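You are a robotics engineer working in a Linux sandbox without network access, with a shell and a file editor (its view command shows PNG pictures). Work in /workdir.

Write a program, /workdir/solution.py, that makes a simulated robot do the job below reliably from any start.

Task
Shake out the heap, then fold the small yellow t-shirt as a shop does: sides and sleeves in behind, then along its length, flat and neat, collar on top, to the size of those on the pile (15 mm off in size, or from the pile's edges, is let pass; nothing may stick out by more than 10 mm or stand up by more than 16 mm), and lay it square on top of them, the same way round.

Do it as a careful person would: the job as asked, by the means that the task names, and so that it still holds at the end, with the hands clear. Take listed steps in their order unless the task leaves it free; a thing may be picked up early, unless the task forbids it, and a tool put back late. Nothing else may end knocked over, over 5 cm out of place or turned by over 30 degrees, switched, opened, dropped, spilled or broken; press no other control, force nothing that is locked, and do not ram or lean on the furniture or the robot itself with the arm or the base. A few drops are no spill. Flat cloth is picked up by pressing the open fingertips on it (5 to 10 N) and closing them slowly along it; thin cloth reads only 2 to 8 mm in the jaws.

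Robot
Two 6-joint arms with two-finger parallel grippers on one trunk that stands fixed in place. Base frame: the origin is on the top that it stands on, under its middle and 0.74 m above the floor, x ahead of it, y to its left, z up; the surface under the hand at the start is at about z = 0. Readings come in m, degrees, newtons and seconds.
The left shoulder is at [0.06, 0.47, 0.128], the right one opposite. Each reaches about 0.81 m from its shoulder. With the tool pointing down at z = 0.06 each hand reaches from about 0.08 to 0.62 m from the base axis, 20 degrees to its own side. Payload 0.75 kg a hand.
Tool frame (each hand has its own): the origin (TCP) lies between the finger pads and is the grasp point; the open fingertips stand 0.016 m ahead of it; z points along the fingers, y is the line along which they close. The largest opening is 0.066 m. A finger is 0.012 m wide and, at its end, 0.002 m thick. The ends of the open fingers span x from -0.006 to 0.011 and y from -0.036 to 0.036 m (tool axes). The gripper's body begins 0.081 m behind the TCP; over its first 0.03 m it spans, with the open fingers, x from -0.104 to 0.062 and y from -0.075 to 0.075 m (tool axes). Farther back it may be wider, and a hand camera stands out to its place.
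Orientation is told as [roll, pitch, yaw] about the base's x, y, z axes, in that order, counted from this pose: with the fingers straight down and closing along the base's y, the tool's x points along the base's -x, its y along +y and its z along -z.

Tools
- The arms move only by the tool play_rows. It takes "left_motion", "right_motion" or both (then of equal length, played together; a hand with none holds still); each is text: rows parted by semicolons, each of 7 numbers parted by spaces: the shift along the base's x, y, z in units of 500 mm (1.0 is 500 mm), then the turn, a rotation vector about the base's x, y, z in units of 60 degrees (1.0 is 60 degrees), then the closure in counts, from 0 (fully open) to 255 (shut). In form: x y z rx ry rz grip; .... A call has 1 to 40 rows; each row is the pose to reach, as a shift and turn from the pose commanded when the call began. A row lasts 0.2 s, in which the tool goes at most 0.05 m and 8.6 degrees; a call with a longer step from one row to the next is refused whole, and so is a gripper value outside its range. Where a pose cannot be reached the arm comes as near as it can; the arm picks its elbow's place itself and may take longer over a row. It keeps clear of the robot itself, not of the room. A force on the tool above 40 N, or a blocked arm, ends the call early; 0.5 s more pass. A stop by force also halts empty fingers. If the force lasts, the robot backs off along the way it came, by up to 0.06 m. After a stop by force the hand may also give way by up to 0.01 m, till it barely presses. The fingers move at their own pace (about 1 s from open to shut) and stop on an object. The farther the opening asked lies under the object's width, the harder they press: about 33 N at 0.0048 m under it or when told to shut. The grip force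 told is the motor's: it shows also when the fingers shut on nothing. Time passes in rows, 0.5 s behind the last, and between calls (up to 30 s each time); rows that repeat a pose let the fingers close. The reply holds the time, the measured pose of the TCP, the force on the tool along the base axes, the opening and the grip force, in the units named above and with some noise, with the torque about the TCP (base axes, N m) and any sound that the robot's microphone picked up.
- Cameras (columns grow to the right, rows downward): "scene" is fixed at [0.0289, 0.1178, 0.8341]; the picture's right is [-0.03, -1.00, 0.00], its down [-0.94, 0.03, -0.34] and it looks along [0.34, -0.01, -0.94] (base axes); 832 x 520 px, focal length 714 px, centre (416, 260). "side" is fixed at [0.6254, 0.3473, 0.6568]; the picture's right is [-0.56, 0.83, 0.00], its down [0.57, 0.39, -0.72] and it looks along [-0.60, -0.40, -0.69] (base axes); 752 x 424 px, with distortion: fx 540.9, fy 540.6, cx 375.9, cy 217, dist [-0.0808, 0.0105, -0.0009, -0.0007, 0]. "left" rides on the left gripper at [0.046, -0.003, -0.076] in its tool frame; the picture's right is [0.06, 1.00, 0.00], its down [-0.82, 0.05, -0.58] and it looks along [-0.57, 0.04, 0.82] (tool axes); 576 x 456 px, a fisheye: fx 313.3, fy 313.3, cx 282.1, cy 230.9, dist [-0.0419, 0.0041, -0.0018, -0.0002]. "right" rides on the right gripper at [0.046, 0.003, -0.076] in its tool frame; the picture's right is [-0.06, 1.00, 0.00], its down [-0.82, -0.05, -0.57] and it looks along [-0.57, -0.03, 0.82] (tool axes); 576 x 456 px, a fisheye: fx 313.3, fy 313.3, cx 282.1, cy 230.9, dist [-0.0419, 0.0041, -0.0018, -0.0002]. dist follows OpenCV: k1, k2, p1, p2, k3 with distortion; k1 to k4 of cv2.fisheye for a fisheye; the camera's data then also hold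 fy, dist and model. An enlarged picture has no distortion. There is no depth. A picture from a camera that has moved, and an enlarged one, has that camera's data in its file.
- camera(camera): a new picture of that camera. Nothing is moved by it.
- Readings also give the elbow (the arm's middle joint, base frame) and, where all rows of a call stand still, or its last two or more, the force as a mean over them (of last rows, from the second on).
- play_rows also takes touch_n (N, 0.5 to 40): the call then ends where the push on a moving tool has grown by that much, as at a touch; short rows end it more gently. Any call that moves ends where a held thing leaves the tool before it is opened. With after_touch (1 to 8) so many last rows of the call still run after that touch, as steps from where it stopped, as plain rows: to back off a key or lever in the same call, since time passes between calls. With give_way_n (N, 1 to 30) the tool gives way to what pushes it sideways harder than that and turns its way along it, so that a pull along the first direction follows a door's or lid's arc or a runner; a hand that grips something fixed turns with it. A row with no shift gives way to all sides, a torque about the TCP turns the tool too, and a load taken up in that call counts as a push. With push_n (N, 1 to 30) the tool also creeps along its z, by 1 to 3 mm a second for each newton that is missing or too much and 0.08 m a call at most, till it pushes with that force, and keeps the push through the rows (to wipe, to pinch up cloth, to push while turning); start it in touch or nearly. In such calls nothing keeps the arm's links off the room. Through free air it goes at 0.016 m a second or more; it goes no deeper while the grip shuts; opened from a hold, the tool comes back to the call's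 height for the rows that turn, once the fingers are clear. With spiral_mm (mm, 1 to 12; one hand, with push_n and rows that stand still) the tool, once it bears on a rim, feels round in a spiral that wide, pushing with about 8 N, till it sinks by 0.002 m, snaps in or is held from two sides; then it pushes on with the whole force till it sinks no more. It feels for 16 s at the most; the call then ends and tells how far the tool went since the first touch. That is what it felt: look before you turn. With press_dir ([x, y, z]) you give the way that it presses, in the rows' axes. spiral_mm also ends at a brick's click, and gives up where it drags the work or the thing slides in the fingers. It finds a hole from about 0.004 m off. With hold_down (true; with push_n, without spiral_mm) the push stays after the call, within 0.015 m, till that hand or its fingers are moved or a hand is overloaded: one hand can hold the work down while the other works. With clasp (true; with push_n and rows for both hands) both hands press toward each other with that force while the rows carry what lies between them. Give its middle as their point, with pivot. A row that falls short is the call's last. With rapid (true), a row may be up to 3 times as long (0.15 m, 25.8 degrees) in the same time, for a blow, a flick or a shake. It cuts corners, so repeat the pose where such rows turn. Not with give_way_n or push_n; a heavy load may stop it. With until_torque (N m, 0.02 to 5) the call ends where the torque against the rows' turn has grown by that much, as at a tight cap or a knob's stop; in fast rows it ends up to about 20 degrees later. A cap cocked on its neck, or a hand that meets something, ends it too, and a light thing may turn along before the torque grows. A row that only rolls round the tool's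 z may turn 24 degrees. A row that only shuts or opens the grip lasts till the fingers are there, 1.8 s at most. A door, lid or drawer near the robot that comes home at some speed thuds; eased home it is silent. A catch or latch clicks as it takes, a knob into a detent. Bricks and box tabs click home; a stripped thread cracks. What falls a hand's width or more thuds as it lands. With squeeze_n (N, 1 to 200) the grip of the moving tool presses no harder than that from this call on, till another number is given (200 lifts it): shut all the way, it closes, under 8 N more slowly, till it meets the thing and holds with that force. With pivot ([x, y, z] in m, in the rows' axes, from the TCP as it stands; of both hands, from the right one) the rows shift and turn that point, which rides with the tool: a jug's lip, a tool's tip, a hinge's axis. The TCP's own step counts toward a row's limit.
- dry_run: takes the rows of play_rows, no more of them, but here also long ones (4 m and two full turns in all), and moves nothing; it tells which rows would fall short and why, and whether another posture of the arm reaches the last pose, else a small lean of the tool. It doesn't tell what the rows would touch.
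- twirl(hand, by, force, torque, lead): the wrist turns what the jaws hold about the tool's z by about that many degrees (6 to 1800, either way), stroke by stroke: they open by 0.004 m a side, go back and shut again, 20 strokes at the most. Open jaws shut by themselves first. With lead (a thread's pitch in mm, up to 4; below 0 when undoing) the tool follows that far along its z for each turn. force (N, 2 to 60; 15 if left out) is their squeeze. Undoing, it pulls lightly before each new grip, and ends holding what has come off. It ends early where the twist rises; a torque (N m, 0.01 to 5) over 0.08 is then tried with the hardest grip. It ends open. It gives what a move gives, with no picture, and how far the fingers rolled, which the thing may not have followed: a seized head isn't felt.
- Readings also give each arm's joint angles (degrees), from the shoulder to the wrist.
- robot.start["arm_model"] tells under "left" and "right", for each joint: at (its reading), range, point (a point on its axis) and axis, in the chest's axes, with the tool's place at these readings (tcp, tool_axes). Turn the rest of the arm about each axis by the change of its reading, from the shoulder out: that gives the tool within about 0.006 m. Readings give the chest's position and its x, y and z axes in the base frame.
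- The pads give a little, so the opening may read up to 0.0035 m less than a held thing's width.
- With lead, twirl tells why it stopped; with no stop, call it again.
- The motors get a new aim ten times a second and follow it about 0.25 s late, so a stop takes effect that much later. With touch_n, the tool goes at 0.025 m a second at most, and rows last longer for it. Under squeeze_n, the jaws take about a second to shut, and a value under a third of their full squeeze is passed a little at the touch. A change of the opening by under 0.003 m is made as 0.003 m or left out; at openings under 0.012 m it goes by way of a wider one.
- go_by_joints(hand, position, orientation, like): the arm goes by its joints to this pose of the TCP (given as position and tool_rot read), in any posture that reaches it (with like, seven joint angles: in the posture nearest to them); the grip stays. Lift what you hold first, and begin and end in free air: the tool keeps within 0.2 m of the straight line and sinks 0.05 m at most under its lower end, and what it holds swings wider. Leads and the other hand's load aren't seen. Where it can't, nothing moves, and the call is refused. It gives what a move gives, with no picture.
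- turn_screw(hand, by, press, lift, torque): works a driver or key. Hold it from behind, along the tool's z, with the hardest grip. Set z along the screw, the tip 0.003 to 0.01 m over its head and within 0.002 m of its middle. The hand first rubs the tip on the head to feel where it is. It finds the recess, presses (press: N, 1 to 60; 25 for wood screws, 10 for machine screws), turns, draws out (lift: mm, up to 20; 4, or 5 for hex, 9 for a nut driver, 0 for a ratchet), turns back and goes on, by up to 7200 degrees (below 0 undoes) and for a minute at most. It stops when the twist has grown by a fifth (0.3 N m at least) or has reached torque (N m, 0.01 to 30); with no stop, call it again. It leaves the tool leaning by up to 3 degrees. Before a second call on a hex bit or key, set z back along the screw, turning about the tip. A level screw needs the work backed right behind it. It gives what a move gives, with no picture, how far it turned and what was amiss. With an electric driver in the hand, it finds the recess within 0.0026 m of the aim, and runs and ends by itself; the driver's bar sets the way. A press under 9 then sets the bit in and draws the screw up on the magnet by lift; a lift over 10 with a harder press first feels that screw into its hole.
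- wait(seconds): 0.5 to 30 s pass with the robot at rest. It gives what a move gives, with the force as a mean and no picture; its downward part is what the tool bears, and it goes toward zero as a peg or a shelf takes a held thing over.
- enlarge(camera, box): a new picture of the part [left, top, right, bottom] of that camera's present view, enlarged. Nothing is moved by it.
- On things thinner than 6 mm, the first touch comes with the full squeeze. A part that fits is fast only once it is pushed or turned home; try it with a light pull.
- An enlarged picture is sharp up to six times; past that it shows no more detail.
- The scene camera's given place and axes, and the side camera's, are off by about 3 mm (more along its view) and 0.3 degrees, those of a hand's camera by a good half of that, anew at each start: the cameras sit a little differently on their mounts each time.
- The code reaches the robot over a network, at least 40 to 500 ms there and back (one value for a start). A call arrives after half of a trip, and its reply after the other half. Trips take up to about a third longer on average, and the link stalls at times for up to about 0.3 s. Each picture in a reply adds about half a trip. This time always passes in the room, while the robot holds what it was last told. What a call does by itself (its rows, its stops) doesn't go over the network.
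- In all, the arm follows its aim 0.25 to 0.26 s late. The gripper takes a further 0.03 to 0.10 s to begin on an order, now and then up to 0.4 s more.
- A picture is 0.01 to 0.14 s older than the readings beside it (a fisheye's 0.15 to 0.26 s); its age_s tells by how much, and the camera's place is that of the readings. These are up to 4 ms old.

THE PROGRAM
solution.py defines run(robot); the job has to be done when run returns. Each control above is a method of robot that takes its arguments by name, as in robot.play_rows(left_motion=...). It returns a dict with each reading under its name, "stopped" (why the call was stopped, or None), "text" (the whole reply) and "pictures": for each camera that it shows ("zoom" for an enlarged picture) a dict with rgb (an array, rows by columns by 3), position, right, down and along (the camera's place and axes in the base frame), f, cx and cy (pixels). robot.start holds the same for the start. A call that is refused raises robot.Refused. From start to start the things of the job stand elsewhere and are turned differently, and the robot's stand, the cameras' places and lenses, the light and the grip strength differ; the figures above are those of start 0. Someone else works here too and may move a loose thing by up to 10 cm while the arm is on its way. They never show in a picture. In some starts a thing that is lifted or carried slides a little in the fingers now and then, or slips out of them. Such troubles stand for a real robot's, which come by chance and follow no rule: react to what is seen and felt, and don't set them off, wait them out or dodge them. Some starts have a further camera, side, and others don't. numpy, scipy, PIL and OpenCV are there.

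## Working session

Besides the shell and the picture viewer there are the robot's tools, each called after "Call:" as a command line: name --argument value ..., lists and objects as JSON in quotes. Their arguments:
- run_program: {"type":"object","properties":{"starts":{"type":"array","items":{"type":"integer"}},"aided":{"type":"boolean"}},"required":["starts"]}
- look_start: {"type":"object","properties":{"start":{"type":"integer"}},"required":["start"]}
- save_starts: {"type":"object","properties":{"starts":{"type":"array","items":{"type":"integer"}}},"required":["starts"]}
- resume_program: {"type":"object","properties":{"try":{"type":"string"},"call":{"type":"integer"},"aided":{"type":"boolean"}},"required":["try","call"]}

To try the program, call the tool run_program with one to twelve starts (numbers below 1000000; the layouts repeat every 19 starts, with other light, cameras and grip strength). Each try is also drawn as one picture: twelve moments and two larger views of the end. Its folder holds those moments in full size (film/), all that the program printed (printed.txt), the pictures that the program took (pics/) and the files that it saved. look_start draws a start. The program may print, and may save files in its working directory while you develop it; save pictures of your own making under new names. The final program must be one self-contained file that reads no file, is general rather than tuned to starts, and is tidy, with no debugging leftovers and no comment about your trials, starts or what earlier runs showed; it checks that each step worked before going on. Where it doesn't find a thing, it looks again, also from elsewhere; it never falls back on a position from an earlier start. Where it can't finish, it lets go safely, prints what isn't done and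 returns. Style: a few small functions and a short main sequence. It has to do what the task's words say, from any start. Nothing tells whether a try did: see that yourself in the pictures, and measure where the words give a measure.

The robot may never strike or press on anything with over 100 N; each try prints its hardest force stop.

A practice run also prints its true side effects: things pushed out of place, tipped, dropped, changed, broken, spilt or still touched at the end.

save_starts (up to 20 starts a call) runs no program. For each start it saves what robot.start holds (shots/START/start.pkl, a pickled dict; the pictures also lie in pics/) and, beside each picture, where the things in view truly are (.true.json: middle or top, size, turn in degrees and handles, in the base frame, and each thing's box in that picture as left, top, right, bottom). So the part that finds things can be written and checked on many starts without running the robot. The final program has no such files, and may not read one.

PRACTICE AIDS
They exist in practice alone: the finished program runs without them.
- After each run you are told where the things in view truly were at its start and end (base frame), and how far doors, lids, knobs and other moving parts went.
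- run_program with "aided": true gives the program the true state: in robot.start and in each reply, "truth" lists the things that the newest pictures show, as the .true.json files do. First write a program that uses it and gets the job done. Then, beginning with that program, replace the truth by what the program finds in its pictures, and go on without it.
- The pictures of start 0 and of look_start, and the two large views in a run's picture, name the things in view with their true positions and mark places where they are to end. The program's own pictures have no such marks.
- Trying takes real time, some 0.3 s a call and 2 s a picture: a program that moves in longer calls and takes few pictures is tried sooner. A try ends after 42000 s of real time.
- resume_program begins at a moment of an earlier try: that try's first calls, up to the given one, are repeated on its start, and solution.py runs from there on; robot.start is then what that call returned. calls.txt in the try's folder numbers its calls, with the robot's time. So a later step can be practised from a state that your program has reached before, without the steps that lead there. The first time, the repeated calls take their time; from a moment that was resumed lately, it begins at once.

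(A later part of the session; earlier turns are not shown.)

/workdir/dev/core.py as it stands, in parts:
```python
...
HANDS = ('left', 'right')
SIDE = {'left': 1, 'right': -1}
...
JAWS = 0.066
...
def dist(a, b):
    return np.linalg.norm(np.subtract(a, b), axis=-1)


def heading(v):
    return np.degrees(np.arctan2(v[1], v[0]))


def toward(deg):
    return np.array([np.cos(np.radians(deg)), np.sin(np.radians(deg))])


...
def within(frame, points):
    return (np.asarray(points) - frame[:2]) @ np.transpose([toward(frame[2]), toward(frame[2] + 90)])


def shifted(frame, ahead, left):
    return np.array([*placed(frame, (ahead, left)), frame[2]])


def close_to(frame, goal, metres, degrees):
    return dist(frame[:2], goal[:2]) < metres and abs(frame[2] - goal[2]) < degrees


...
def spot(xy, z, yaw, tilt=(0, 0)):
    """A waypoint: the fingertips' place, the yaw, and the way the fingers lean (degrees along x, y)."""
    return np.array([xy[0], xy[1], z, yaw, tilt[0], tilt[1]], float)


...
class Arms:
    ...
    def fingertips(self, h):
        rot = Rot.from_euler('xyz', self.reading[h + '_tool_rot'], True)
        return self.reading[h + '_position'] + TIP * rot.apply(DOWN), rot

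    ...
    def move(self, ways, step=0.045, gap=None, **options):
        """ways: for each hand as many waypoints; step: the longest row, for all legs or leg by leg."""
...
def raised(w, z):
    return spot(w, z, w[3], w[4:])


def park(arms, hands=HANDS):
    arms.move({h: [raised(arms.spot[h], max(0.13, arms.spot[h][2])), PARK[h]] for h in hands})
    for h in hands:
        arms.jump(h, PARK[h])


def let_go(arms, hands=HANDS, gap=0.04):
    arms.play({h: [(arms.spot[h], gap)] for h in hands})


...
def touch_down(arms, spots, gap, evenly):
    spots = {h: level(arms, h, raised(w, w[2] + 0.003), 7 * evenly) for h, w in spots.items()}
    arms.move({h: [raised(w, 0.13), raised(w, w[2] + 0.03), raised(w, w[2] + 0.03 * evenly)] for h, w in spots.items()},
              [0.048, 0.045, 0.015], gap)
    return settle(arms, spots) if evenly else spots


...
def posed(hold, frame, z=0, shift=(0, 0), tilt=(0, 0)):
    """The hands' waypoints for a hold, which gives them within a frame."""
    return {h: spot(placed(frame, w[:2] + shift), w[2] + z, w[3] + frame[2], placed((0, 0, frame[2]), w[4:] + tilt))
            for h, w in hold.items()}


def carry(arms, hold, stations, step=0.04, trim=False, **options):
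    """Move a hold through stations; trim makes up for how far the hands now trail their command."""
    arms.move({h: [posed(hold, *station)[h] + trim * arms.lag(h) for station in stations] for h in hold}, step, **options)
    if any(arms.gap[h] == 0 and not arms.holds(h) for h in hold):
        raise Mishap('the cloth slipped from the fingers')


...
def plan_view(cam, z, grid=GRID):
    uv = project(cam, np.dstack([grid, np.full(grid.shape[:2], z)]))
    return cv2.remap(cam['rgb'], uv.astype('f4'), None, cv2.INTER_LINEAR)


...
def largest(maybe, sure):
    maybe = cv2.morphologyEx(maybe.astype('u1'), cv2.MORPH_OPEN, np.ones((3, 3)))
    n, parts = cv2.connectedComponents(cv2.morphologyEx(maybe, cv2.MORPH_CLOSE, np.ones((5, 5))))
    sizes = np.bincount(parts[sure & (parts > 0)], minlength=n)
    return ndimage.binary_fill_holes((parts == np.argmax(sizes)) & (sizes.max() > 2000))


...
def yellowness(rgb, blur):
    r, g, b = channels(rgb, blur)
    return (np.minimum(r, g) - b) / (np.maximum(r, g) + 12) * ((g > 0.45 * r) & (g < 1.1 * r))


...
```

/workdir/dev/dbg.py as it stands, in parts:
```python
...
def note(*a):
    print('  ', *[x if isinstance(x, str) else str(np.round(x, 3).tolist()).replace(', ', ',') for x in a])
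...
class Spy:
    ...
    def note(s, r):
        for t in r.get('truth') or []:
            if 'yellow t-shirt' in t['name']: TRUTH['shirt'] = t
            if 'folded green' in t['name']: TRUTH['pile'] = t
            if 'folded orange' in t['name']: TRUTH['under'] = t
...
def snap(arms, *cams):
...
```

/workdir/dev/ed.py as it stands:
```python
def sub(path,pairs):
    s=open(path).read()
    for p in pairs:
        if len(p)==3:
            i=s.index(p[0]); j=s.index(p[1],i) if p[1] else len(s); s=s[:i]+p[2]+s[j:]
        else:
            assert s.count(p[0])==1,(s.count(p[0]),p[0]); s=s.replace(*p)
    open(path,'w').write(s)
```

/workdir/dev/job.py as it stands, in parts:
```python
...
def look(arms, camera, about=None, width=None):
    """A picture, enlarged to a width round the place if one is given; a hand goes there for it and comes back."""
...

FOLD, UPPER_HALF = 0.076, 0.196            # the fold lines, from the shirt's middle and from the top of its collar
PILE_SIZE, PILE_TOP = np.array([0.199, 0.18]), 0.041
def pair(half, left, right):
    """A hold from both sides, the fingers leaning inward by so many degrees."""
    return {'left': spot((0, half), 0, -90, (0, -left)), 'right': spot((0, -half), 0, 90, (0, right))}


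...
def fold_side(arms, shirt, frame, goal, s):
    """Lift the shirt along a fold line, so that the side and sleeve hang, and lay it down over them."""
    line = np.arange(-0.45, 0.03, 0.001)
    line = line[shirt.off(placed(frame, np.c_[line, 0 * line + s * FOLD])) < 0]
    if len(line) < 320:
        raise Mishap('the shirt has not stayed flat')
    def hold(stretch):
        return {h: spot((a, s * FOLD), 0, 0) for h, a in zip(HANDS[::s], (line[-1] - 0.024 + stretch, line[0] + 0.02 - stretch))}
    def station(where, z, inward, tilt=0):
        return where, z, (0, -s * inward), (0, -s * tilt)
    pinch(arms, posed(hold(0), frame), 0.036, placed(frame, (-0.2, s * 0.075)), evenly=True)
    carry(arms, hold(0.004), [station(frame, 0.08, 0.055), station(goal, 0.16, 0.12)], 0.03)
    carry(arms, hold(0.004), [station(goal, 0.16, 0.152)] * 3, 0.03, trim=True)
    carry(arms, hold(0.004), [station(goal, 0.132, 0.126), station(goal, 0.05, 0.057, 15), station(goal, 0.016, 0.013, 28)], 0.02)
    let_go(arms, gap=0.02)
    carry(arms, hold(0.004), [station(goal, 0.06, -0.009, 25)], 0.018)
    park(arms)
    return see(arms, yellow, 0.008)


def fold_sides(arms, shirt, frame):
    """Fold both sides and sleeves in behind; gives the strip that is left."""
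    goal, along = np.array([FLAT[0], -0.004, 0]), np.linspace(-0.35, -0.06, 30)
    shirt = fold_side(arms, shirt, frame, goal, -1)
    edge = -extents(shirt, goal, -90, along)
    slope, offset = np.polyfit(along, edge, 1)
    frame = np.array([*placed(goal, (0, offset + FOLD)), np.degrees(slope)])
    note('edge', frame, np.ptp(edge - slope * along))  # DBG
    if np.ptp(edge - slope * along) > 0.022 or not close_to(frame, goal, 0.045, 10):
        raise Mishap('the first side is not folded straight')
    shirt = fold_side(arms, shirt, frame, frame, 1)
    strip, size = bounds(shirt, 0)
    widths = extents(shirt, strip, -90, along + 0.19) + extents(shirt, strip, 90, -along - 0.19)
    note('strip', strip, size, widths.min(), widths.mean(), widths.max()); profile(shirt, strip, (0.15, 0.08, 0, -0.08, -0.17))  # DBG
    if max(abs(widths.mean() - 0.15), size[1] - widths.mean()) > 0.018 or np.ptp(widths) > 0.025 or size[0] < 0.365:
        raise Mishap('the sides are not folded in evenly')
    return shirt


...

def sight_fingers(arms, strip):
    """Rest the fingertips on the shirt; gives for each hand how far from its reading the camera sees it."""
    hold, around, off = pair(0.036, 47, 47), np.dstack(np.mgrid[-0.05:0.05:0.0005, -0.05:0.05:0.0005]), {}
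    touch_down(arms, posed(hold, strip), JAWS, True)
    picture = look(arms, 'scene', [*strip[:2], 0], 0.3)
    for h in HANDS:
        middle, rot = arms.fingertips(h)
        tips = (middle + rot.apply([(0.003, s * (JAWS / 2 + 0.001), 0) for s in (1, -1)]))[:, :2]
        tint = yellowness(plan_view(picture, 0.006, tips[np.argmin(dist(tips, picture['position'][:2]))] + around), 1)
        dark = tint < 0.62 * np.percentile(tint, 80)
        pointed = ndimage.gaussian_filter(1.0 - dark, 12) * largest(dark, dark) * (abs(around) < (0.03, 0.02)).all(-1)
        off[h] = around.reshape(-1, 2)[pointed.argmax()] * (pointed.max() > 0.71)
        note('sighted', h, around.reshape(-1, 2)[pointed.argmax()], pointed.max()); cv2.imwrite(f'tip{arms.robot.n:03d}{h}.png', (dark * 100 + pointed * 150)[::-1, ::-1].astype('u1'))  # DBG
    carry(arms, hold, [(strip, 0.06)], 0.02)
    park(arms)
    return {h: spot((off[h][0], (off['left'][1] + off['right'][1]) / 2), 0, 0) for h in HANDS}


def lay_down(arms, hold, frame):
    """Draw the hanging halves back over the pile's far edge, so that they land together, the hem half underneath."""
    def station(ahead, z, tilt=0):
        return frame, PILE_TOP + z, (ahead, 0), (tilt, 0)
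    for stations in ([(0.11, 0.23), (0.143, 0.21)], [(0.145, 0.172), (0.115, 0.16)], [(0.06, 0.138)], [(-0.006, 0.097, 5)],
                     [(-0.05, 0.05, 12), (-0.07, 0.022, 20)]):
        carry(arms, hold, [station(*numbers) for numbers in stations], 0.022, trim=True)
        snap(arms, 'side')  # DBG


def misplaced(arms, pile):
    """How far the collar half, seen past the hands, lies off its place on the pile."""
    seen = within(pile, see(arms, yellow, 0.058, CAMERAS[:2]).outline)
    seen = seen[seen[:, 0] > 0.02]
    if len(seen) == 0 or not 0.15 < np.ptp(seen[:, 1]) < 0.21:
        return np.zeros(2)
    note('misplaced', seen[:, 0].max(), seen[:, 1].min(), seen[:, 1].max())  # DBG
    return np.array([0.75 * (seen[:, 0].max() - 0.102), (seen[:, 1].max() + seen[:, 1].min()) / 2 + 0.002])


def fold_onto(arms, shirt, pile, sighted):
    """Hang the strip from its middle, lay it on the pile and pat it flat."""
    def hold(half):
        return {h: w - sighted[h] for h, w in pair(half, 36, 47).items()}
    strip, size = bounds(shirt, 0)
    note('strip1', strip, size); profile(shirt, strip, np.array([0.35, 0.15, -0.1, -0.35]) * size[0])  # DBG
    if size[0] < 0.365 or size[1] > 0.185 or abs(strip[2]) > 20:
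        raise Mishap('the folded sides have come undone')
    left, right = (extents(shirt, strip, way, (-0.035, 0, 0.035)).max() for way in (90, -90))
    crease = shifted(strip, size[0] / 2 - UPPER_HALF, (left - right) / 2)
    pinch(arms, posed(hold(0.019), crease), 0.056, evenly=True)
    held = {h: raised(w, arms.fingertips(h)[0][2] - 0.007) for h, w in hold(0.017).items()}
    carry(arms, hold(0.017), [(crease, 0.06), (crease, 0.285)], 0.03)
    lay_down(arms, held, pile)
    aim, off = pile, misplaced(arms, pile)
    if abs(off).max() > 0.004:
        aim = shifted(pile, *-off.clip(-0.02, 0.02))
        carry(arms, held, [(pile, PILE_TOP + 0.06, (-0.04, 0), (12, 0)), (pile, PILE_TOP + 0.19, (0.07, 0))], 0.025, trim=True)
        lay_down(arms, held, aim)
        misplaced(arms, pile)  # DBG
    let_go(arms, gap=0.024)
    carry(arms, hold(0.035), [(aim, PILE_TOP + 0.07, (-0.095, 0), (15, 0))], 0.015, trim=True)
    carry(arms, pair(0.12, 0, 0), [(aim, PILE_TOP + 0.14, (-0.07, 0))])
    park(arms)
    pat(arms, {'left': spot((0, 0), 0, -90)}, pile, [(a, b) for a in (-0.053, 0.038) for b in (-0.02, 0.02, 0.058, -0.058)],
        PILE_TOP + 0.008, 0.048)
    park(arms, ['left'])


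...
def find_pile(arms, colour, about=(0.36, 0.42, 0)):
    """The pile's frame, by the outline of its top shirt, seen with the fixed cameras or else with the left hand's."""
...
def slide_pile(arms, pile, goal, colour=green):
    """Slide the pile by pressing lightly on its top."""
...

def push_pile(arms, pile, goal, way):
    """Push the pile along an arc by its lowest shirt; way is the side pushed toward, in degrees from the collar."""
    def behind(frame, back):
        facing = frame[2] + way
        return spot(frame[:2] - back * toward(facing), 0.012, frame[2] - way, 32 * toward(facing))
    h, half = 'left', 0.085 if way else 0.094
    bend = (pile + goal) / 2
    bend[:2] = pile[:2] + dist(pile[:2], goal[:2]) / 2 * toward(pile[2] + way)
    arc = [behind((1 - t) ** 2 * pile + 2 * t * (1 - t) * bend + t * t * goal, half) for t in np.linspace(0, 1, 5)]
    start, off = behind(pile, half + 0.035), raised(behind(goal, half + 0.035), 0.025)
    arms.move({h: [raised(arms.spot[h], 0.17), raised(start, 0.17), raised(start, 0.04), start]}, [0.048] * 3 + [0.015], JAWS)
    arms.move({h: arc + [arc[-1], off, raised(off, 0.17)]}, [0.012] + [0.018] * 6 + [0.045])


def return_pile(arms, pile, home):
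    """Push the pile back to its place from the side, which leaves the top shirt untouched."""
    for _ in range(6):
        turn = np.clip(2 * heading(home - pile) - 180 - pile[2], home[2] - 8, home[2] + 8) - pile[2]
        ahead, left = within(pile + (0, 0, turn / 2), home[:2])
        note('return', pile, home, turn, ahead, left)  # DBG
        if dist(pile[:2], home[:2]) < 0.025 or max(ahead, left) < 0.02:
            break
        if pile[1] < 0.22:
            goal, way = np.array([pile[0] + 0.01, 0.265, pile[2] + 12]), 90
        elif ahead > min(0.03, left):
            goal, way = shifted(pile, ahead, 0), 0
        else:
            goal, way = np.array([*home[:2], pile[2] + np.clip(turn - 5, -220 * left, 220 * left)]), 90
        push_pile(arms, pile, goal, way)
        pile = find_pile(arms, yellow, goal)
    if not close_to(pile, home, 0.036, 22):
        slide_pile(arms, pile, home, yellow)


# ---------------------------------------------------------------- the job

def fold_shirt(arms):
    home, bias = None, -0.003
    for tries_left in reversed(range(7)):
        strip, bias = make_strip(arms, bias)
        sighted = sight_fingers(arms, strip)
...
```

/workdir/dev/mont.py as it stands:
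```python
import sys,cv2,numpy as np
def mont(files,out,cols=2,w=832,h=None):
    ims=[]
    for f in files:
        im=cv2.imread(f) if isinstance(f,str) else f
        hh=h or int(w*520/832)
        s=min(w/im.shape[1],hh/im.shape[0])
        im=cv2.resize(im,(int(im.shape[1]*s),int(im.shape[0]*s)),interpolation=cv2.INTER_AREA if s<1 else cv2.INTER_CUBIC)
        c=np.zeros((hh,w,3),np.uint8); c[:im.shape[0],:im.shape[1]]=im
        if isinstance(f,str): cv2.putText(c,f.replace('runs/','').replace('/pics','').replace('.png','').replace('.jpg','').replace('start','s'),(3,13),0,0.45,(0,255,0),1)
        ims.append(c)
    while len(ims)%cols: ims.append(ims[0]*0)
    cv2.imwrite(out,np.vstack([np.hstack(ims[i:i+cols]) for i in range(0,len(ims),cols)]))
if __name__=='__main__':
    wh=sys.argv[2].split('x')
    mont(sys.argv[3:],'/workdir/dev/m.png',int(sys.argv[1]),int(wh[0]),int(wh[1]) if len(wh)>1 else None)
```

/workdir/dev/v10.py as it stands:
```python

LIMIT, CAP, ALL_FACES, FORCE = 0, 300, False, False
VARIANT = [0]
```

```bash
cd /workdir; ls runs/027_start3987 runs/027_start3987/film; python3 dev/mont.py 2 620x600 runs/027_start3987/top13.jpg runs/027_start3987/top14.jpg; for d in runs/027_*; do echo $d; grep -E "push_pile|^   return" $d/log.txt | cut -c1-130; done
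```

```text
runs/027_start3987:
calls.txt
film
film.png
log.txt
out00.npy
out01.npy
out02.npy
out03.npy
out04.npy
out05.npy
out06.npy
out07.npy
out08.npy
out09.npy
out10.npy
out11.npy
out12.npy
out13.npy
out14.npy
pack_scene136.jpg
pack_scene152.jpg
pack_side138.jpg
pack_side154.jpg
pics
printed.txt
snap102.jpg
snap104.jpg
snap106.jpg
snap108.jpg
snap110.jpg
snap114.jpg
snap116.jpg
snap118.jpg
snap120.jpg
snap122.jpg
solution.py
tip080left.png
tip080right.png
top00.jpg
top01.jpg
top02.jpg
top03.jpg
top04.jpg
top05.jpg
top06.jpg
top07.jpg
top08.jpg
top09.jpg
top10.jpg
top11.jpg
top12.jpg
top13.jpg
top14.jpg

runs/027_start3987/film:
00_0s.png
01_18s.png
02_40s.png
03_78s.png
04_106s.png
05_127s.png
06_154s.png
07_183s.png
08_204s.png
09_254s.png
10_300s.png
11_331s.png
runs/027_start1900
runs/027_start1983
   return [0.294,0.198,-14.727] [0.413,0.388,-13.501] -6.773 0.055 0.217
#129 273.4s/2710 return_pile/push_pile | l [263,82,12] e[0,1,-2] F[1,-2,3] w66.0
#130 277.2s/2732 return_pile/push_pile | l [298,145,170] e[-1,1,-17] F[2,-2,-3] w66.0
   return [0.302,0.268,-6.873] [0.413,0.388,-13.501] -14.628 0.078 0.144
#133 284.2s/2736 return_pile/push_pile | l [174,283,12] e[0,1,0] F[-1,-1,3] w66.0
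#134 288.8s/2770 return_pile/push_pile | l [252,274,170] e[-1,3,-9] F[0,0,-3] w66.0
   return [0.363,0.25,-13.333] [0.413,0.388,-13.501] -8.167 0.007 0.146
#137 296.8s/2776 return_pile/push_pile | l [335,134,12] e[0,2,-1] F[1,-1,3] w66.0
#138 302.1s/2820 return_pile/push_pile | l [360,281,170] e[-1,1,-13] F[2,-1,-3] w66.0
   return [0.422,0.383,-28.125] [0.413,0.388,-13.501] 22.624 -0.01 0.002
runs/027_start2106
   return [0.298,0.187,-15.185] [0.432,0.465,-23.638] -16.453 0.012 0.308
#141 287.1s/2904 return_pile/push_pile | l [267,72,12] e[-2,-2,-2] F[1,-3,3] w65.9
#142 291.6s/2938 return_pile/push_pile | l [301,145,170] e[-1,0,-17] F[0,0,-4] w65.9
   return [0.324,0.278,0.552] [0.432,0.465,-23.638] -32.19 0.054 0.209
#145 298.6s/2943 return_pile/push_pile | l [195,277,12] e[-1,-1,0] F[0,-1,3] w65.9
#146 302.3s/2972 return_pile/push_pile | l [249,277,170] e[0,5,-12] F[0,-1,-5] w65.9
   return [0.375,0.275,-5.822] [0.432,0.465,-23.638] -21.678 0.0 0.198
#149 309.6s/2978 return_pile/push_pile | l [363,155,12] e[1,1,-4] F[0,-2,4] w65.9
#150 314.8s/3029 return_pile/push_pile | l [367,364,170] e[-1,2,-12] F[1,0,-4] w65.9
   return [0.459,0.46,-36.143] [0.432,0.465,-23.638] 20.505 -0.027 -0.007
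runs/027_start3829
   return [0.295,0.176,-11.85] [0.4,0.429,30.402] 34.252 0.128 0.242
#129 277.1s/2820 return_pile/push_pile | l [271,58,12] e[-1,-3,-2] F[1,-2,3] w66.1
#130 281.6s/2848 return_pile/push_pile | l [306,145,170] e[-1,-1,-18] F[0,-2,-3] w66.1
   return [0.298,0.264,-0.564] [0.4,0.429,30.402] 22.966 0.132 0.142
#133 288.7s/2853 return_pile/push_pile | l [169,265,12] e[0,2,0] F[-1,-1,2] w66.1
#134 293.2s/2902 return_pile/push_pile | l [300,264,170] e[0,3,-13] F[0,0,-4] w66.1
   return [0.415,0.251,-7.089] [0.4,0.429,30.402] 29.49 0.009 0.179
#137 300.9s/2907 return_pile/push_pile | l [400,131,12] e[0,-2,-2] F[1,-1,3] w66.1
#138 306.2s/2964 return_pile/push_pile | l [436,314,170] e[-3,1,-16] F[0,-1,-3] w66.1
   return [0.395,0.431,17.09] [0.4,0.429,30.402] 5.312 0.004 -0.004
runs/027_start3929
   return [0.297,0.178,-14.451] [0.378,0.459,-13.959] -3.443 -0.0 0.293
#142 345.4s/3299 return_pile/push_pile | l [267,62,12] e[0,1,-2] F[0,-1,2] w65.7
#143 350.2s/3320 return_pile/push_pile | l [301,145,170] e[0,0,-18] F[1,-2,-3] w65.7
   return [0.312,0.257,9.965] [0.378,0.459,-13.959] -31.924 0.045 0.207
#146 358.3s/3325 return_pile/push_pile | l [185,235,12] e[0,2,0] F[0,0,4] w65.7
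#147 362.2s/3339 return_pile/push_pile | l [229,243,170] e[0,3,-9] F[1,-1,-3] w65.7
   return [0.351,0.268,15.271] [0.378,0.459,-13.959] -37.231 0.015 0.192
#150 370.5s/3345 return_pile/push_pile | l [383,153,12] e[-1,1,-2] F[0,-1,3] w65.7
#151 376.2s/3371 return_pile/push_pile | l [324,352,170] e[-1,2,-10] F[1,0,-3] w65.7
   return [0.354,0.456,-11.782] [0.378,0.459,-13.959] -10.178 0.022 0.01
runs/027_start3987
   return [0.295,0.182,-14.616] [0.441,0.467,-24.243] -17.626 0.021 0.319
#139 306.1s/3020 return_pile/push_pile | l [264,66,12] e[0,-1,-3] F[0,-3,3] w65.9
#140 310.6s/3055 return_pile/push_pile | l [299,145,170] e[2,-2,-16] F[0,0,-4] w65.9
   return [0.32,0.279,-3.892] [0.441,0.467,-24.243] -28.351 0.056 0.216
#143 318.0s/3061 return_pile/push_pile | l [191,287,12] e[0,1,1] F[0,-1,4] w65.9
#144 319.8s/3072 return_pile/push_pile | l [248,284,170] e[-27,1,-161] F[2,-2,-1] w65.9 !! stopped in row 5 (left hand): the force
runs/027_start5701
   return [0.299,0.197,-14.853] [0.349,0.476,-22.353] 0.5 -0.021 0.282
#140 292.2s/2925 return_pile/push_pile | l [268,81,12] e[0,1,-2] F[0,-3,2] w66.0
#141 295.9s/2969 return_pile/push_pile | l [303,145,170] e[0,1,-18] F[0,-1,-3] w66.0
   return [0.308,0.27,10.232] [0.349,0.476,-22.353] -40.585 0.005 0.209
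#144 302.1s/2979 return_pile/push_pile | l [329,152,12] e[-1,2,-2] F[-2,3,2] w66.0
#145 308.2s/3054 return_pile/push_pile | l [280,378,170] e[-2,2,-8] F[1,0,-3] w66.0
   return [0.339,0.48,-26.811] [0.349,0.476,-22.353] -3.542 0.011 0.001
runs/027_start5835
   return [0.295,0.177,-12.05] [0.369,0.452,-12.776] -5.956 0.0 0.284
#129 268.5s/2601 return_pile/push_pile | l [270,60,12] e[-1,0,-3] F[1,-2,3] w66.0
#130 273.1s/2640 return_pile/push_pile | l [305,145,170] e[1,0,-18] F[1,-1,-4] w66.0
   return [0.307,0.272,14.782] [0.369,0.452,-12.776] -35.558 0.052 0.183
#133 280.9s/2646 return_pile/push_pile | l [182,239,12] e[2,0,-1] F[-1,0,3] w66.0
#134 284.7s/2671 return_pile/push_pile | l [233,252,170] e[0,1,-9] F[0,0,-4] w66.0
   return [0.351,0.287,28.738] [0.369,0.452,-12.776] -49.515 0.03 0.163
#137 292.8s/2685 return_pile/push_pile | l [408,182,12] e[-1,2,-2] F[1,-1,3] w66.0
#138 298.2s/2739 return_pile/push_pile | l [354,333,170] e[-1,1,-11] F[0,-1,-4] w66.0
   return [0.292,0.464,26.558] [0.369,0.452,-12.776] -47.335 0.076 -0.016
#141 306.4s/2745 return_pile/push_pile | l [176,406,12] e[3,-1,71] F[2,-4,2] w66.0 !! left hand out of reach, approached as far as
#142 307.4s/2746 return_pile/push_pile | l [245,440,170] e[-71,-34,-88] F[2,-4,2] w66.0 !! left hand out of reach, approached as f
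   return [0.292,0.464,26.313] [0.369,0.452,-12.776] -47.089 0.076 -0.016
#145 316.9s/2753 return_pile/push_pile | l [176,406,12] e[4,-4,71] F[2,-4,3] w66.0 !! left hand out of reach, approached as far as
#146 318.1s/2754 return_pile/push_pile | l [245,440,170] e[-71,-37,-89] F[1,-3,3] w66.0 !! left hand out of reach, approached as f
   return [0.292,0.465,26.124] [0.369,0.452,-12.776] -46.9 0.077 -0.016
#149 327.7s/2760 return_pile/push_pile | l [176,408,12] e[4,0,70] F[4,-2,2] w66.0 !! left hand out of reach, approached as far as 
#150 328.7s/2761 return_pile/push_pile | l [244,441,170] e[-71,-33,-90] F[3,-1,3] w66.0 !! left hand out of reach, approached as f
runs/027_start5969
   return [0.293,0.202,-14.944] [0.322,0.41,-15.544] 7.4 -0.012 0.21
#142 329.9s/3188 return_pile/push_pile | l [262,86,12] e[2,3,-1] F[1,-1,2] w66.0
#143 333.8s/3203 return_pile/push_pile | l [297,145,170] e[0,-1,-19] F[1,-2,-3] w66.0
   return [0.312,0.278,-3.718] [0.322,0.41,-15.544] -3.825 -0.003 0.132
#146 340.8s/3208 return_pile/push_pile | l [304,158,12] e[0,1,-1] F[0,-2,2] w66.0
#147 345.5s/3232 return_pile/push_pile | l [296,293,170] e[-1,0,-11] F[1,-2,-4] w66.0
   return [0.331,0.423,-12.166] [0.322,0.41,-15.544] -11.378 -0.005 -0.015
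runs/027_start6506
   return [0.299,0.187,-14.821] [0.415,0.475,0.614] 7.435 0.058 0.304
#117 232.2s/2312 return_pile/push_pile | l [269,71,12] e[-1,-1,-3] F[0,-2,2] w66.0
#118 236.6s/2335 return_pile/push_pile | l [304,145,170] e[-1,2,-17] F[1,-2,-3] w66.0
   return [0.306,0.268,-2.866] [0.415,0.475,0.614] -4.52 0.09 0.215
#121 243.3s/2340 return_pile/push_pile | l [178,275,12] e[1,1,1] F[-1,-1,4] w66.0
#122 247.6s/2378 return_pile/push_pile | l [268,270,170] e[-1,5,-10] F[1,-1,-3] w66.0
   return [0.393,0.249,-6.915] [0.415,0.475,0.614] 2.594 0.0 0.226
#125 254.4s/2383 return_pile/push_pile | l [379,130,12] e[-3,1,-3] F[1,-1,2] w66.0
#126 260.4s/2442 return_pile/push_pile | l [396,356,170] e[-3,3,-13] F[2,1,-4] w66.0
   return [0.426,0.475,-11.539] [0.415,0.475,0.614] 4.153 -0.011 -0.002
runs/027_start6782
   return [0.293,0.203,-13.501] [0.336,0.39,-15.091] 1.09 -0.0 0.192
#146 289.9s/3026 return_pile/push_pile | l [265,86,12] e[0,0,-3] F[0,-1,3] w65.9
#147 293.5s/3053 return_pile/push_pile | l [300,145,170] e[0,1,-17] F[1,-1,-4] w65.9
   return [0.298,0.26,5.264] [0.336,0.39,-15.091] -28.355 0.017 0.135
#150 299.8s/3058 return_pile/push_pile | l [309,141,12] e[-1,0,-3] F[1,-1,3] w65.9
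#151 304.5s/3088 return_pile/push_pile | l [286,281,170] e[0,-1,-10] F[0,0,-4] w65.9
   return [0.315,0.398,-17.618] [0.336,0.39,-15.091] -5.474 0.022 0.001
runs/027_start7042
   return [0.293,0.213,-14.098] [0.327,0.461,-4.47] 12.538 -0.0 0.251
#132 339.4s/3227 return_pile/push_pile | l [264,96,12] e[0,1,-2] F[1,-2,2] w65.5
#133 343.3s/3254 return_pile/push_pile | l [299,145,170] e[0,1,-17] F[1,-1,-4] w65.5
   return [0.308,0.274,-1.911] [0.327,0.461,-4.47] -7.817 0.0 0.188
#136 350.3s/3259 return_pile/push_pile | l [304,154,12] e[1,1,-1] F[0,-1,2] w65.5
#137 355.9s/3289 return_pile/push_pile | l [297,345,170] e[-1,2,-10] F[0,0,-4] w65.5
   return [0.324,0.481,-10.668] [0.327,0.461,-4.47] -1.802 0.007 -0.019
```

View /workdir/dev/m.png

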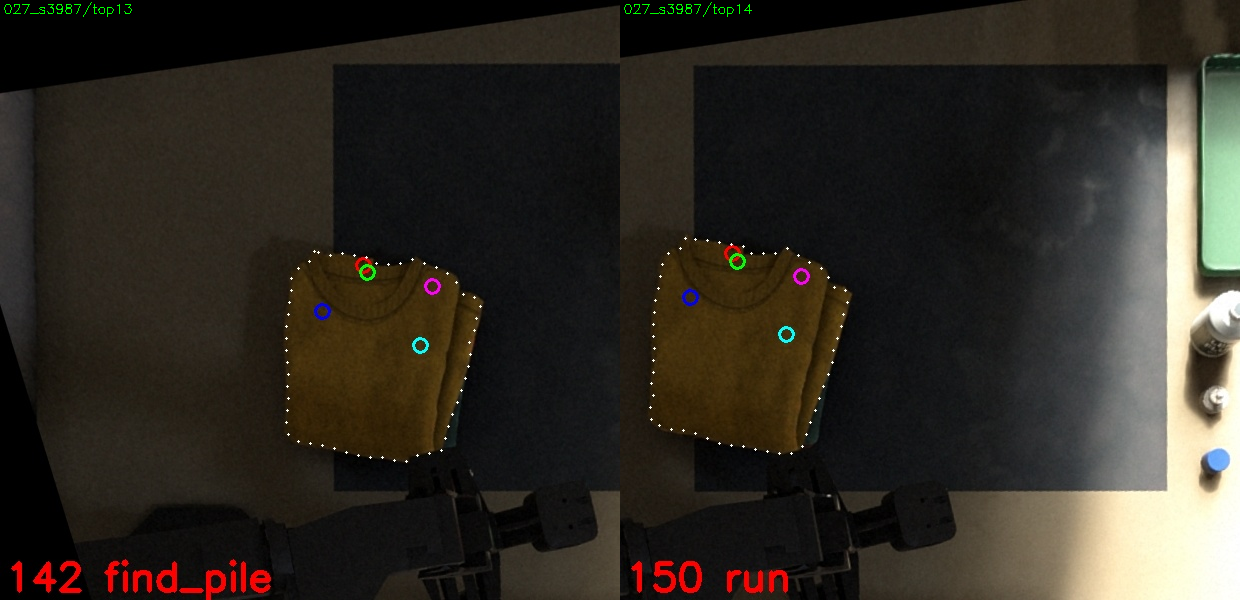

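```bash
cd /workdir; python3 dev/q22.py 027 | grep -v FACE | cut -c1-230; python3 dev/q33.py 027 | cut -c1-170; python3 dev/q30.py 027 >/dev/null
```

```text
== 1900 [0]
  305s 09     CAPPED
== 1983 [0]
  148s 05  strip 0.007 [396,159] [153,154,156] w [157,154,156,155,154] neck -22 own [33,-27,10,-9]
  267s 11 [94,-98,77][99,-88,87] packet [207,186] lo [-116,-93] hi [96,94] w [181,178,168] neck [86,-42] hem [[80,13],[63,-37]] top 0.079
       FAILED folded
== 2106 [0]
  164s 06  strip 0.005 [391,158] [152,154,156] w [153,153,155,155,154] neck 7 own [23,-26,24,-48]
  280s 12 [94,-105,78][101,-92,91] packet [208,191] lo [-108,-92] hi [101,99] w [189,173,164] neck [84,12] hem [[92,42],[71,-40]] top 0.068
== 3829 [0]
  149s 05  strip 0.016 [396,156] [144,152,156] w [144,147,153,155,154] neck 6 own [16,-26,42,-33]
  271s 11 [108,-105,71][101,-88,92] packet [206,185] lo [-117,-88] hi [98,95] w [172,173,155] neck [75,4] hem [[83,45],[64,-11]] top 0.072
       FAILED folded
== 3929 [0]
  199s 06  strip 0.008 [411,151] [142,145,150] w [148,142,145,145,150] neck 10 own [10,-21,43,-23]
  336s 12 [100,-73,99][101,-90,90] packet [207,182] lo [-105,-89] hi [104,95] w [180,171,150] neck [92,15] hem [[88,-2],[69,-29]] top 0.071
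== 3987 [0]
  173s 06  strip 0.004 [395,150] [143,146,150] w [150,146,148,147,145] neck 5 own [18,-5,70,-32]
  299s 12 [102,-108,79][102,-100,94] packet [200,198] lo [-109,-99] hi [97,99] w [195,189,165] neck [77,18] hem [[85,23],[69,-48]] top 0.068
       FAILED folded
  326s 13  Not done: stopped in row 5 (left hand): the force on the tool passed its limit at 43 N (th
== 5701 [0]
  166s 06  strip 0.005 [394,173] [157,160,167] w [171,162,160,158,158] neck -5 own [46,-5,40,-36]
  286s 12 [111,-92,102][104,-103,96] packet [203,203] lo [-110,-101] hi [102,101] w [199,190,167] neck [89,2] hem [[85,73],[86,-46]] top 0.082
       FAILED folded
== 5835 [0]
  138s 05  strip 0.004 [389,163] [146,156,161] w [162,157,160,156,143] neck 13 own [14,-53,22,-25]
  262s 11 [101,-103,87][102,-103,94] packet [210,202] lo [-107,-102] hi [103,100] w [198,194,165] neck [96,33] hem [[79,48],[60,-91]] top 0.069
       FAILED folded
== 5969 [0]
  187s 06  strip 0.002 [390,157] [141,146,152] w [156,150,146,145,142] neck -14 own [26,-20,50,-15]
  320s 12 [99,-107,76][97,-92,94] packet [208,190] lo [-109,-92] hi [100,98] w [189,177,160] neck [93,-6] hem [[74,48],[62,-39]] top 0.072
== 6506 [0]
  130s 05  strip 0.012 [393,169] [145,153,168] w [151,146,148,157,170] neck 11 own [39,-25,-5,-1]
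  227s 10 [99,-88,79] packet [208,172] lo [-116,-86] hi [95,85] w [171,164,152] neck [84,22] hem [[87,42],[45,-40]] top 0.076
       FAILED folded
== 6782 [0]
  170s 06  strip 0.003 [390,154] [143,147,150] w [150,147,145,147,146] neck -19 own [26,-7,-2,-18]
  283s 12 [88,-90,95][97,-102,86] packet [203,192] lo [-109,-97] hi [95,95] w [192,177,155] neck [84,-31] hem [[76,75],[75,-10]] top 0.072
== 7042 [0]
  210s 06  strip 0.006 [387,167] [155,157,161] w [166,159,155,158,157] neck -21 own [44,-10,-7,-23]
  331s 11  packet [206,222] lo [-109,-110] hi [101,113] w [221,189,160] neck [84,-43] hem [[67,102],[70,-39]] top 0.074
       FAILED folded
27 1983 skew 7 neck -28 hem -21 n0 -21 w0 162 W [186,207] dx 8 [33 -3] 2.6 roll 0 -1 [20,34,-12] [15,35,-4] [13,31,12] [11,30,-15]
27 2106 skew 4 neck -4 hem 0 n0 10 w0 158 W [191,208] dx 14 [36  7] 0.0 roll -4 0 [27,28,-3] [20,30,17] [22,28,15] [18,32,-1]
27 3829 skew 23 neck -12 hem 11 n0 3 w0 155 W [185,206] dx -6 [34 -4] 0.3 roll 2 -1 [10,34,-9] [0,36,-2] [6,33,16] [1,34,-19]
27 3929 skew -14 neck 18 hem 4 n0 9 w0 147 W [182,207] dx 8 [33 -1] 0.0 roll 1 0 [20,30,-10] [16,29,16] [16,31,4] [15,33,-19]
27 3987 skew -26 neck 0 hem -25 n0 7 w0 154 W [198,200] dx 19 [35  6] 0.0 roll -4 1 [22,32,5] [20,29,14] [20,33,14] [20,29,-7]
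27 5701 skew -10 neck 21 hem 11 n0 -4 w0 168 W [203,203] dx 13 [31  7] -0.2 roll -2 3 [26,27,-1] [20,29,24] [20,31,12] [18,33,-8]
27 5835 skew -23 neck 13 hem -10 n0 15 w0 165 W [202,210] dx 11 [32  7] 0.7 roll 1 3 [20,30,1] [17,29,21] [18,32,13] [20,31,-2]
27 5969 skew -5 neck 1 hem -3 n0 -15 w0 153 W [190,208] dx 13 [33  2] 3.6 roll -2 -3 [17,31,-8] [19,34,-3] [18,34,2] [15,31,4]
27 6506 skew -16 neck 9 hem -6 n0 10 w0 153 W [172,208] dx 8 [32  6] 0.2 roll 0 -1 [21,31,0] [24,31,20] [15,31,12] [12,33,-9]
27 6782 skew 35 neck -10 hem 26 n0 -19 w0 149 W [192,203] dx -5 [31 -4] 2.0 roll 2 -2 [3,36,-14] [4,39,-7] [-1,37,13] [-4,36,-16]
27 7042 skew 41 neck -22 hem 19 n0 -20 w0 159 W [222,206] dx -7 [32 -7] -3.2 roll 1 0 [2,39,-11] [-2,37,-3] [-4,35,14] [-4,37,-23]
```

View /workdir/dev/m.png

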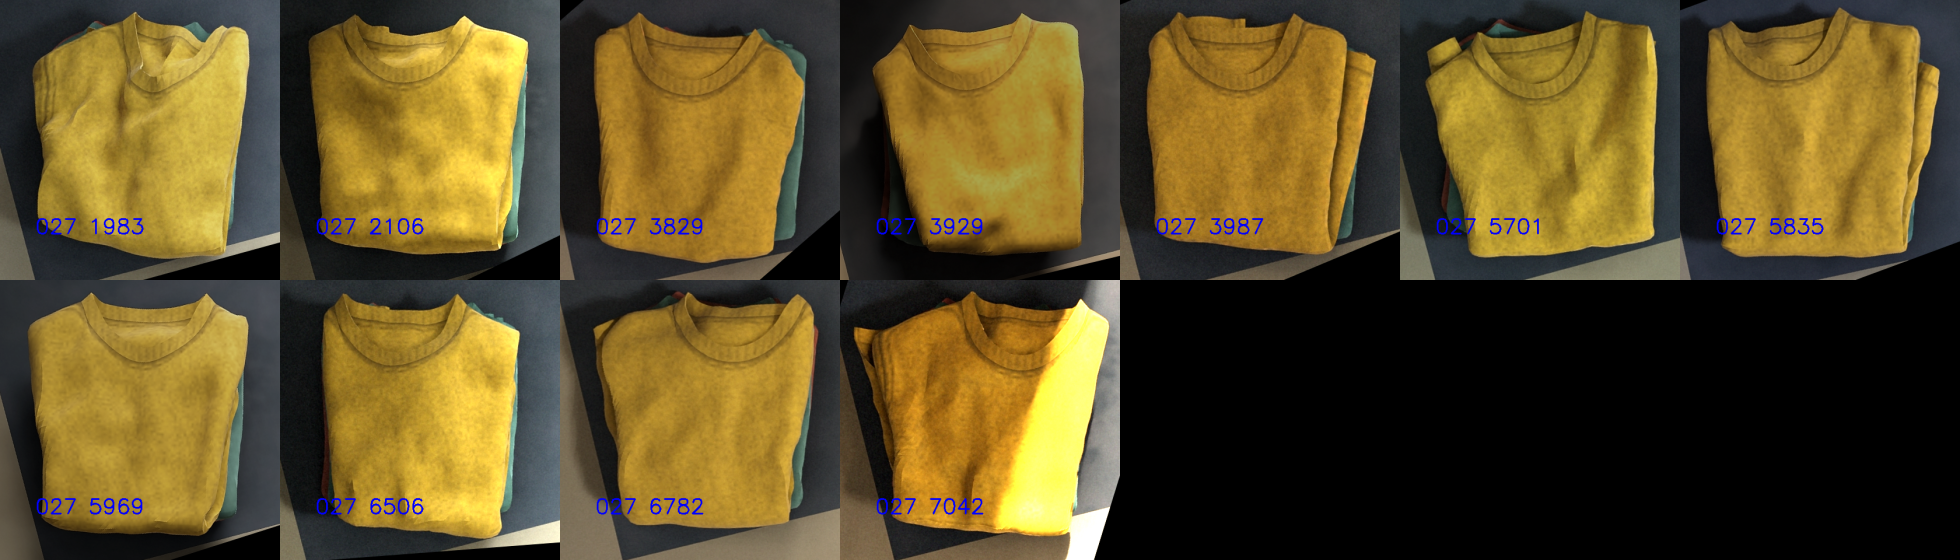

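```bash
cd /workdir; cp dev/job.py dev/job_027.py; cp dev/core.py dev/core_027.py
cat > /tmp/e.py <<'EOF'
import sys; sys.path.insert(0,'dev')
from ed import sub
sub('dev/job.py',[
("FOLD, UPPER_HALF = 0.076, 0.196 ","FOLD, UPPER_HALF = 0.072, 0.194 "),
("abs(widths.mean() - 0.15)","abs(widths.mean() - 0.144)"),
("def sight_fingers","def lay_down",'''def sight_fingers(arms, strip):
    """Rest the fingertips on the shirt; gives how far from their readings the camera sees them."""
    hold, around, seen = pair(0.036, 47, 47), np.dstack(np.mgrid[-0.05:0.05:0.00025, -0.05:0.05:0.00025]), []
    touch_down(arms, posed(hold, strip), JAWS, True)
    picture = look(arms, 'scene', [*strip[:2], 0], 0.3)
    for h in HANDS:
        middle, rot = arms.fingertips(h)
        tips = (middle + rot.apply([(0.003, s * (JAWS / 2 + 0.001), 0) for s in (1, -1)]))[:, :2]
        tint = yellowness(plan_view(picture, 0.006, tips[np.argmin(dist(tips, picture['position'][:2]))] + around), 2)
        dark = tint < 0.62 * np.percentile(tint, 80)
        pointed = ndimage.gaussian_filter(1.0 - dark, 24) * largest(dark, dark) * (abs(around) < (0.03, 0.02)).all(-1)
        if pointed.max() > 0.71:
            seen.append(around.reshape(-1, 2)[pointed.argmax()])
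        note('sighted', h, around.reshape(-1, 2)[pointed.argmax()], pointed.max()); cv2.imwrite(f'tip{arms.robot.n:03d}{h}.png', (dark * 100 + pointed * 150)[::-1, ::-1].astype('u1'))  # DBG
    carry(arms, hold, [(strip, 0.06)], 0.02)
    park(arms)
    return 0.85 * np.mean(seen or [(0, 0)], axis=0)


'''),
("def lay_down","def misplaced",'''def lay_down(arms, hold, frame):
    """Draw the hanging halves back over the pile's far edge, so that they land together, the hem half underneath."""
    def station(ahead, z, tilt=0):
        return frame, PILE_TOP + z, (ahead, 0), (tilt, 0)
    for stations in [(0.11, 0.23), (0.143, 0.21)], [(0.145, 0.172), (0.115, 0.16)], [(0.06, 0.138)], [(-0.006, 0.097, 5)]:
        carry(arms, hold, [station(*numbers) for numbers in stations], 0.022, trim=1)
        snap(arms, 'side')  # DBG
    carry(arms, hold, [station(-0.05, 0.05, 12), station(-0.07, 0.022, 20)], 0.022, trim=0.6)


'''),
("seen[:, 0].max() - 0.102)","seen[:, 0].max() - 0.105)"),
("        return {h: w - sighted[h] for h, w in pair(half, 36, 47).items()}",
 "        return {h: w + spot((0.0025 * SIDE[h], 0) - sighted, 0, 0) for h, w in pair(half, 36, 47).items()}"),
("    lay_down(arms, held, pile)\n","    let_go(arms, gap=0.024)",'''    aim = shifted(pile, 0.005, 0.006) + (0, 0, 2)
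    lay_down(arms, held, aim)
    off = misplaced(arms, pile)
    if abs(off).max() > 0.004:
        carry(arms, held, [(aim, PILE_TOP + 0.06, (-0.04, 0), (12, 0)), (aim, PILE_TOP + 0.19, (0.07, 0))], 0.025, trim=1)
        aim = shifted(aim, *-off.clip(-0.02, 0.02))
        lay_down(arms, held, aim)
        misplaced(arms, pile)  # DBG
'''),
("def push_pile","# ---------------------------------------------------------------- the job",'''def push_pile(arms, pile, goal, way):
    """Push the pile along an arc by its lowest shirt; way is the side pushed toward, in degrees from the collar."""
    def behind(frame, back):
        facing = frame[2] + way
        return spot(frame[:2] - back * toward(facing), 0.012, frame[2] - way, 32 * toward(facing))
    h, half = 'left', 0.085 if way else 0.094
    bend = (pile + goal) / 2
    bend[:2] = pile[:2] + dist(pile[:2], goal[:2]) / 2 * toward(pile[2] + way)
    arc = [behind((1 - t) ** 2 * pile + 2 * t * (1 - t) * bend + t * t * goal, half) for t in np.linspace(0, 1, 5)]
    start, off = behind(pile, half + 0.035), raised(behind(goal, half + 0.035), 0.025)
    try:
        arms.move({h: [raised(arms.spot[h], 0.17), raised(start, 0.17), raised(start, 0.04), start]}, [0.048] * 3 + [0.015], JAWS)
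        arms.move({h: arc + [arc[-1], off, raised(off, 0.17)]}, [0.012] + [0.018] * 6 + [0.045])
    except Mishap:
        arms.move({h: [arms.spot[h] + spot(-0.03 * toward(pile[2] + way), 0.015, 0)]}, 0.015)


def return_pile(arms, pile, home):
    """Push the pile back to its place from the side, which leaves the top shirt untouched."""
    stalls = 0
    for _ in range(8):
        turn = np.clip(2 * heading(home - pile) - 180 - pile[2], home[2] - 8, home[2] + 8) - pile[2]
        ahead, left = within(pile + (0, 0, turn / 2), home[:2])
        note('return', pile, home, turn, ahead, left)  # DBG
        if dist(pile[:2], home[:2]) < 0.025 or max(ahead, left) < 0.02 or stalls > 1:
            break
        if pile[1] < 0.22:
            goal, way = np.array([pile[0] + 0.01, 0.265, pile[2] + 8]), 90
        elif ahead > min(0.03, left):
            goal, way = shifted(pile, ahead, 0), 0
        else:
            goal, way = np.array([*home[:2], pile[2] + np.clip(turn - 5, -220 * left, 220 * left)]), 90
        push_pile(arms, pile, goal, way)
        before, pile = pile, find_pile(arms, yellow, goal)
        stalls += close_to(pile, before, 0.008, 5)
    if not close_to(pile, home, 0.036, 22):
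        slide_pile(arms, pile, home, yellow)


'''),
])
s=open('dev/job.py').read().replace('trim=True','trim=1'); open('dev/job.py','w').write(s)
sub('dev/core.py',[("trim=False","trim=0"),("trim makes up for how far the hands now trail their command","trim is the share of the hands' present lag to make up for")])
EOF
python3 /tmp/e.py; cat dev/core.py dev/job.py dev/dbg.py dev/v10.py > solution.py; cd dev; cat k9.py; cat fake.py | head -70; python3 k9.py 2>&1 | tail -15
```

```text
from fake import *
import glob,cv2
A=setup(2); S.SPY.append(A.robot)
def patch(f): return poly(np.load(f))
seq=[patch(f) for f in sorted(glob.glob('/workdir/runs/026_start5969/out*.npy'))[:7]]
pile=poly(S.placed(np.array([.29,.19,-14]),np.vstack([S.FOLDED.points[:len(S.FOLDED.points)//2],S.FOLDED.points[:len(S.FOLDED.points)//2-1:-1]])))
def see(arms,colour,z,*a,**k):
    if colour is S.green or z>.02: return pile
    return seq.pop(0) if len(seq)>1 else seq[0]
S.see=see; S.collar_on_top=lambda *a:True; S.zooms=lambda *a:0
try: S.fold_shirt(A)
except S.Mishap as e: builtins.print('M',e)
builtins.print(''.join(l[:150] for l in open('log.txt') if l[0]!='#')[:2500], A.reading['time_s'])
for k in 16,18,20,22,26,28,30:
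    P=patch(f'/workdir/runs/026_start6897/out{k}.npy'); builtins.print(k,[np.round(S.loose_end(A,P,t),2).tolist() for t in (0,2,4)])
for k in 11,14:
    P=patch(f'/workdir/runs/026_start6897/out{k}.npy'); b=S.BODY.fit(P,range(-24,25,4)); builtins.print(S.free_hem(P,*b,True))
"""Kinematic stand-in: checks row limits; prints lean, roll and hand gaps."""
import sys,pickle,os,builtins
sys.path.insert(0,'/workdir')
import numpy as np
from scipy.spatial.transform import Rotation as Rot
import solution as S
class Fake:
    class Refused(Exception): pass
    def __init__(s,i):
        s.start=pickle.load(open(f'/workdir/shots/{i}/start.pkl','rb')); s.st={k:v for k,v in s.start.items() if k!='pictures'}; s.st['text']=''
    def get(s,h): return np.array(s.st[h+'_position']),Rot.from_euler('xyz',s.st[h+'_tool_rot'],degrees=True)
    def put(s,h,p,r): s.st[h+'_position']=list(p); s.st[h+'_tool_rot']=list(r.as_euler('xyz',degrees=True))
    def go_by_joints(s,hand,position,orientation,**k):
        s.put(hand,position,Rot.from_euler('xyz',orientation,degrees=True)); return dict(s.st)
    def wait(s,seconds): return dict(s.st)
    def play_rows(s,rapid=False,**k):
        notes={}
        for h in S.HANDS:
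            if h+'_motion' not in k: continue
            p0,r0=pp,pr=s.get(h); rows=k[h+'_motion'].split(';'); assert len(rows)<=40
            sh=np.array([.06,.47*S.SIDE[h],.128])
            for row in rows:
                v=np.array(row.split(),float); p=p0+v[:3]*.5; r=Rot.from_rotvec(v[3:6]*60,degrees=True)*r0
                m=3 if rapid else 1
                assert np.linalg.norm(p-pp)<=.05*m and np.degrees((r*pr.inv()).magnitude())<=8.6*m and 0<=v[6]<=255
                body=p+r.apply([[x,y,.081] for x in(.104,-.062) for y in(-.075,.075)])
                if body[:,2].min()<0.0: notes[h+' body z']=round(body[:,2].min(),3)
                if np.linalg.norm(p-sh)>.76: notes[h+' far']=round(np.linalg.norm(p-sh),3)
                z=r.apply([0,0,-1]); yaw=(S.tilted(S.unit(z[:2])*np.degrees(np.arccos(min(1,-z[2])))).inv()*r).as_rotvec(degrees=True)[2]
                rel=S.near_angle(yaw-S.heading(p-sh),0)
                wr=p+r.apply([0,0,.2])-sh
                if np.hypot(*wr[:2])<.165: notes[h+' wrist']=round(np.hypot(*wr[:2]),3)
                if abs(rel)>135: notes[h+' roll']=round(rel)
                pp,pr=p,r
            s.put(h,p,r); s.st[h+'_grip_width']=max(.003,.066*(1-v[6]/255))
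        s.st['time_s']+=.2*len(rows)+.7
        return dict(s.st,text=str(notes) if notes else '')
    def enlarge(s,camera,box): return {'pictures':{'zoom':s.start['pictures'][camera]}}
    def camera(s,camera): return {'pictures':{camera:s.start['pictures'][camera]}}
def setup(i=6):
    os.makedirs('/tmp/fk',exist_ok=True); os.chdir('/tmp/fk'); open('log.txt','w')
    r=S.Spy(Fake(i)); A=r.arms=S.Arms(r)
    for h in S.HANDS: A.jump(h,S.PARK[h])
    return A
def poly(pts):
    import cv2
    m=np.zeros(S.GRID.shape[:2],'u1'); cv2.fillPoly(m,[S.to_map(pts).astype('i4')],1); return S.Patch(m>0)
def flat(frame):
    h=S.SHIRT.points[:len(S.SHIRT.points)//2]; return poly(S.placed(frame,np.vstack([h,h[::-1]*[1,-1]])))
def rect(frame,a0,a1,w=.09): return poly(S.placed(frame,[(a0,w),(a1,w),(a1,-w),(a0,-w)]))
   packet [0.288,0.191,-13.885] [0.193,0.171] [-0.099,-0.086] [0.094,0.085] [0.291,0.191,-13.51]
   profile [[0.084,-0.086],[0.083,-0.084],[0.082,-0.081]]
Folded to 193 x 171 mm, up to 5 mm off the edges of the pile.
   check [-0.006,-0.009] [[-0.005,-0.005],[-0.001,-0.004]] 0.002 -0.374
   return [0.291,0.191,-13.51] [0.291,0.191,-13.51] -8.0 0.0 -0.0
 226.50000000000003
16 [[0.32, 0.16], [0.38, -0.12], [0.38, -0.11]]
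18 [[0.37, 0.08], [0.43, -0.11], [0.43, -0.09]]
20 [[0.32, 0.15], [0.38, -0.11], [0.38, -0.11]]
22 [[0.37, 0.09], [0.47, -0.09], [0.46, -0.06]]
26 [[0.33, 0.14], [0.4, -0.1], [0.39, -0.1]]
28 [[0.32, 0.14], [0.38, -0.09], [0.39, -0.09]]
30 [[0.34, -0.06], [0.35, -0.07], [0.39, -0.09]]
False
{'left': array([-0.33442745,  0.1203696 ]), 'right': array([-0.3605225, -0.123459 ])}
```

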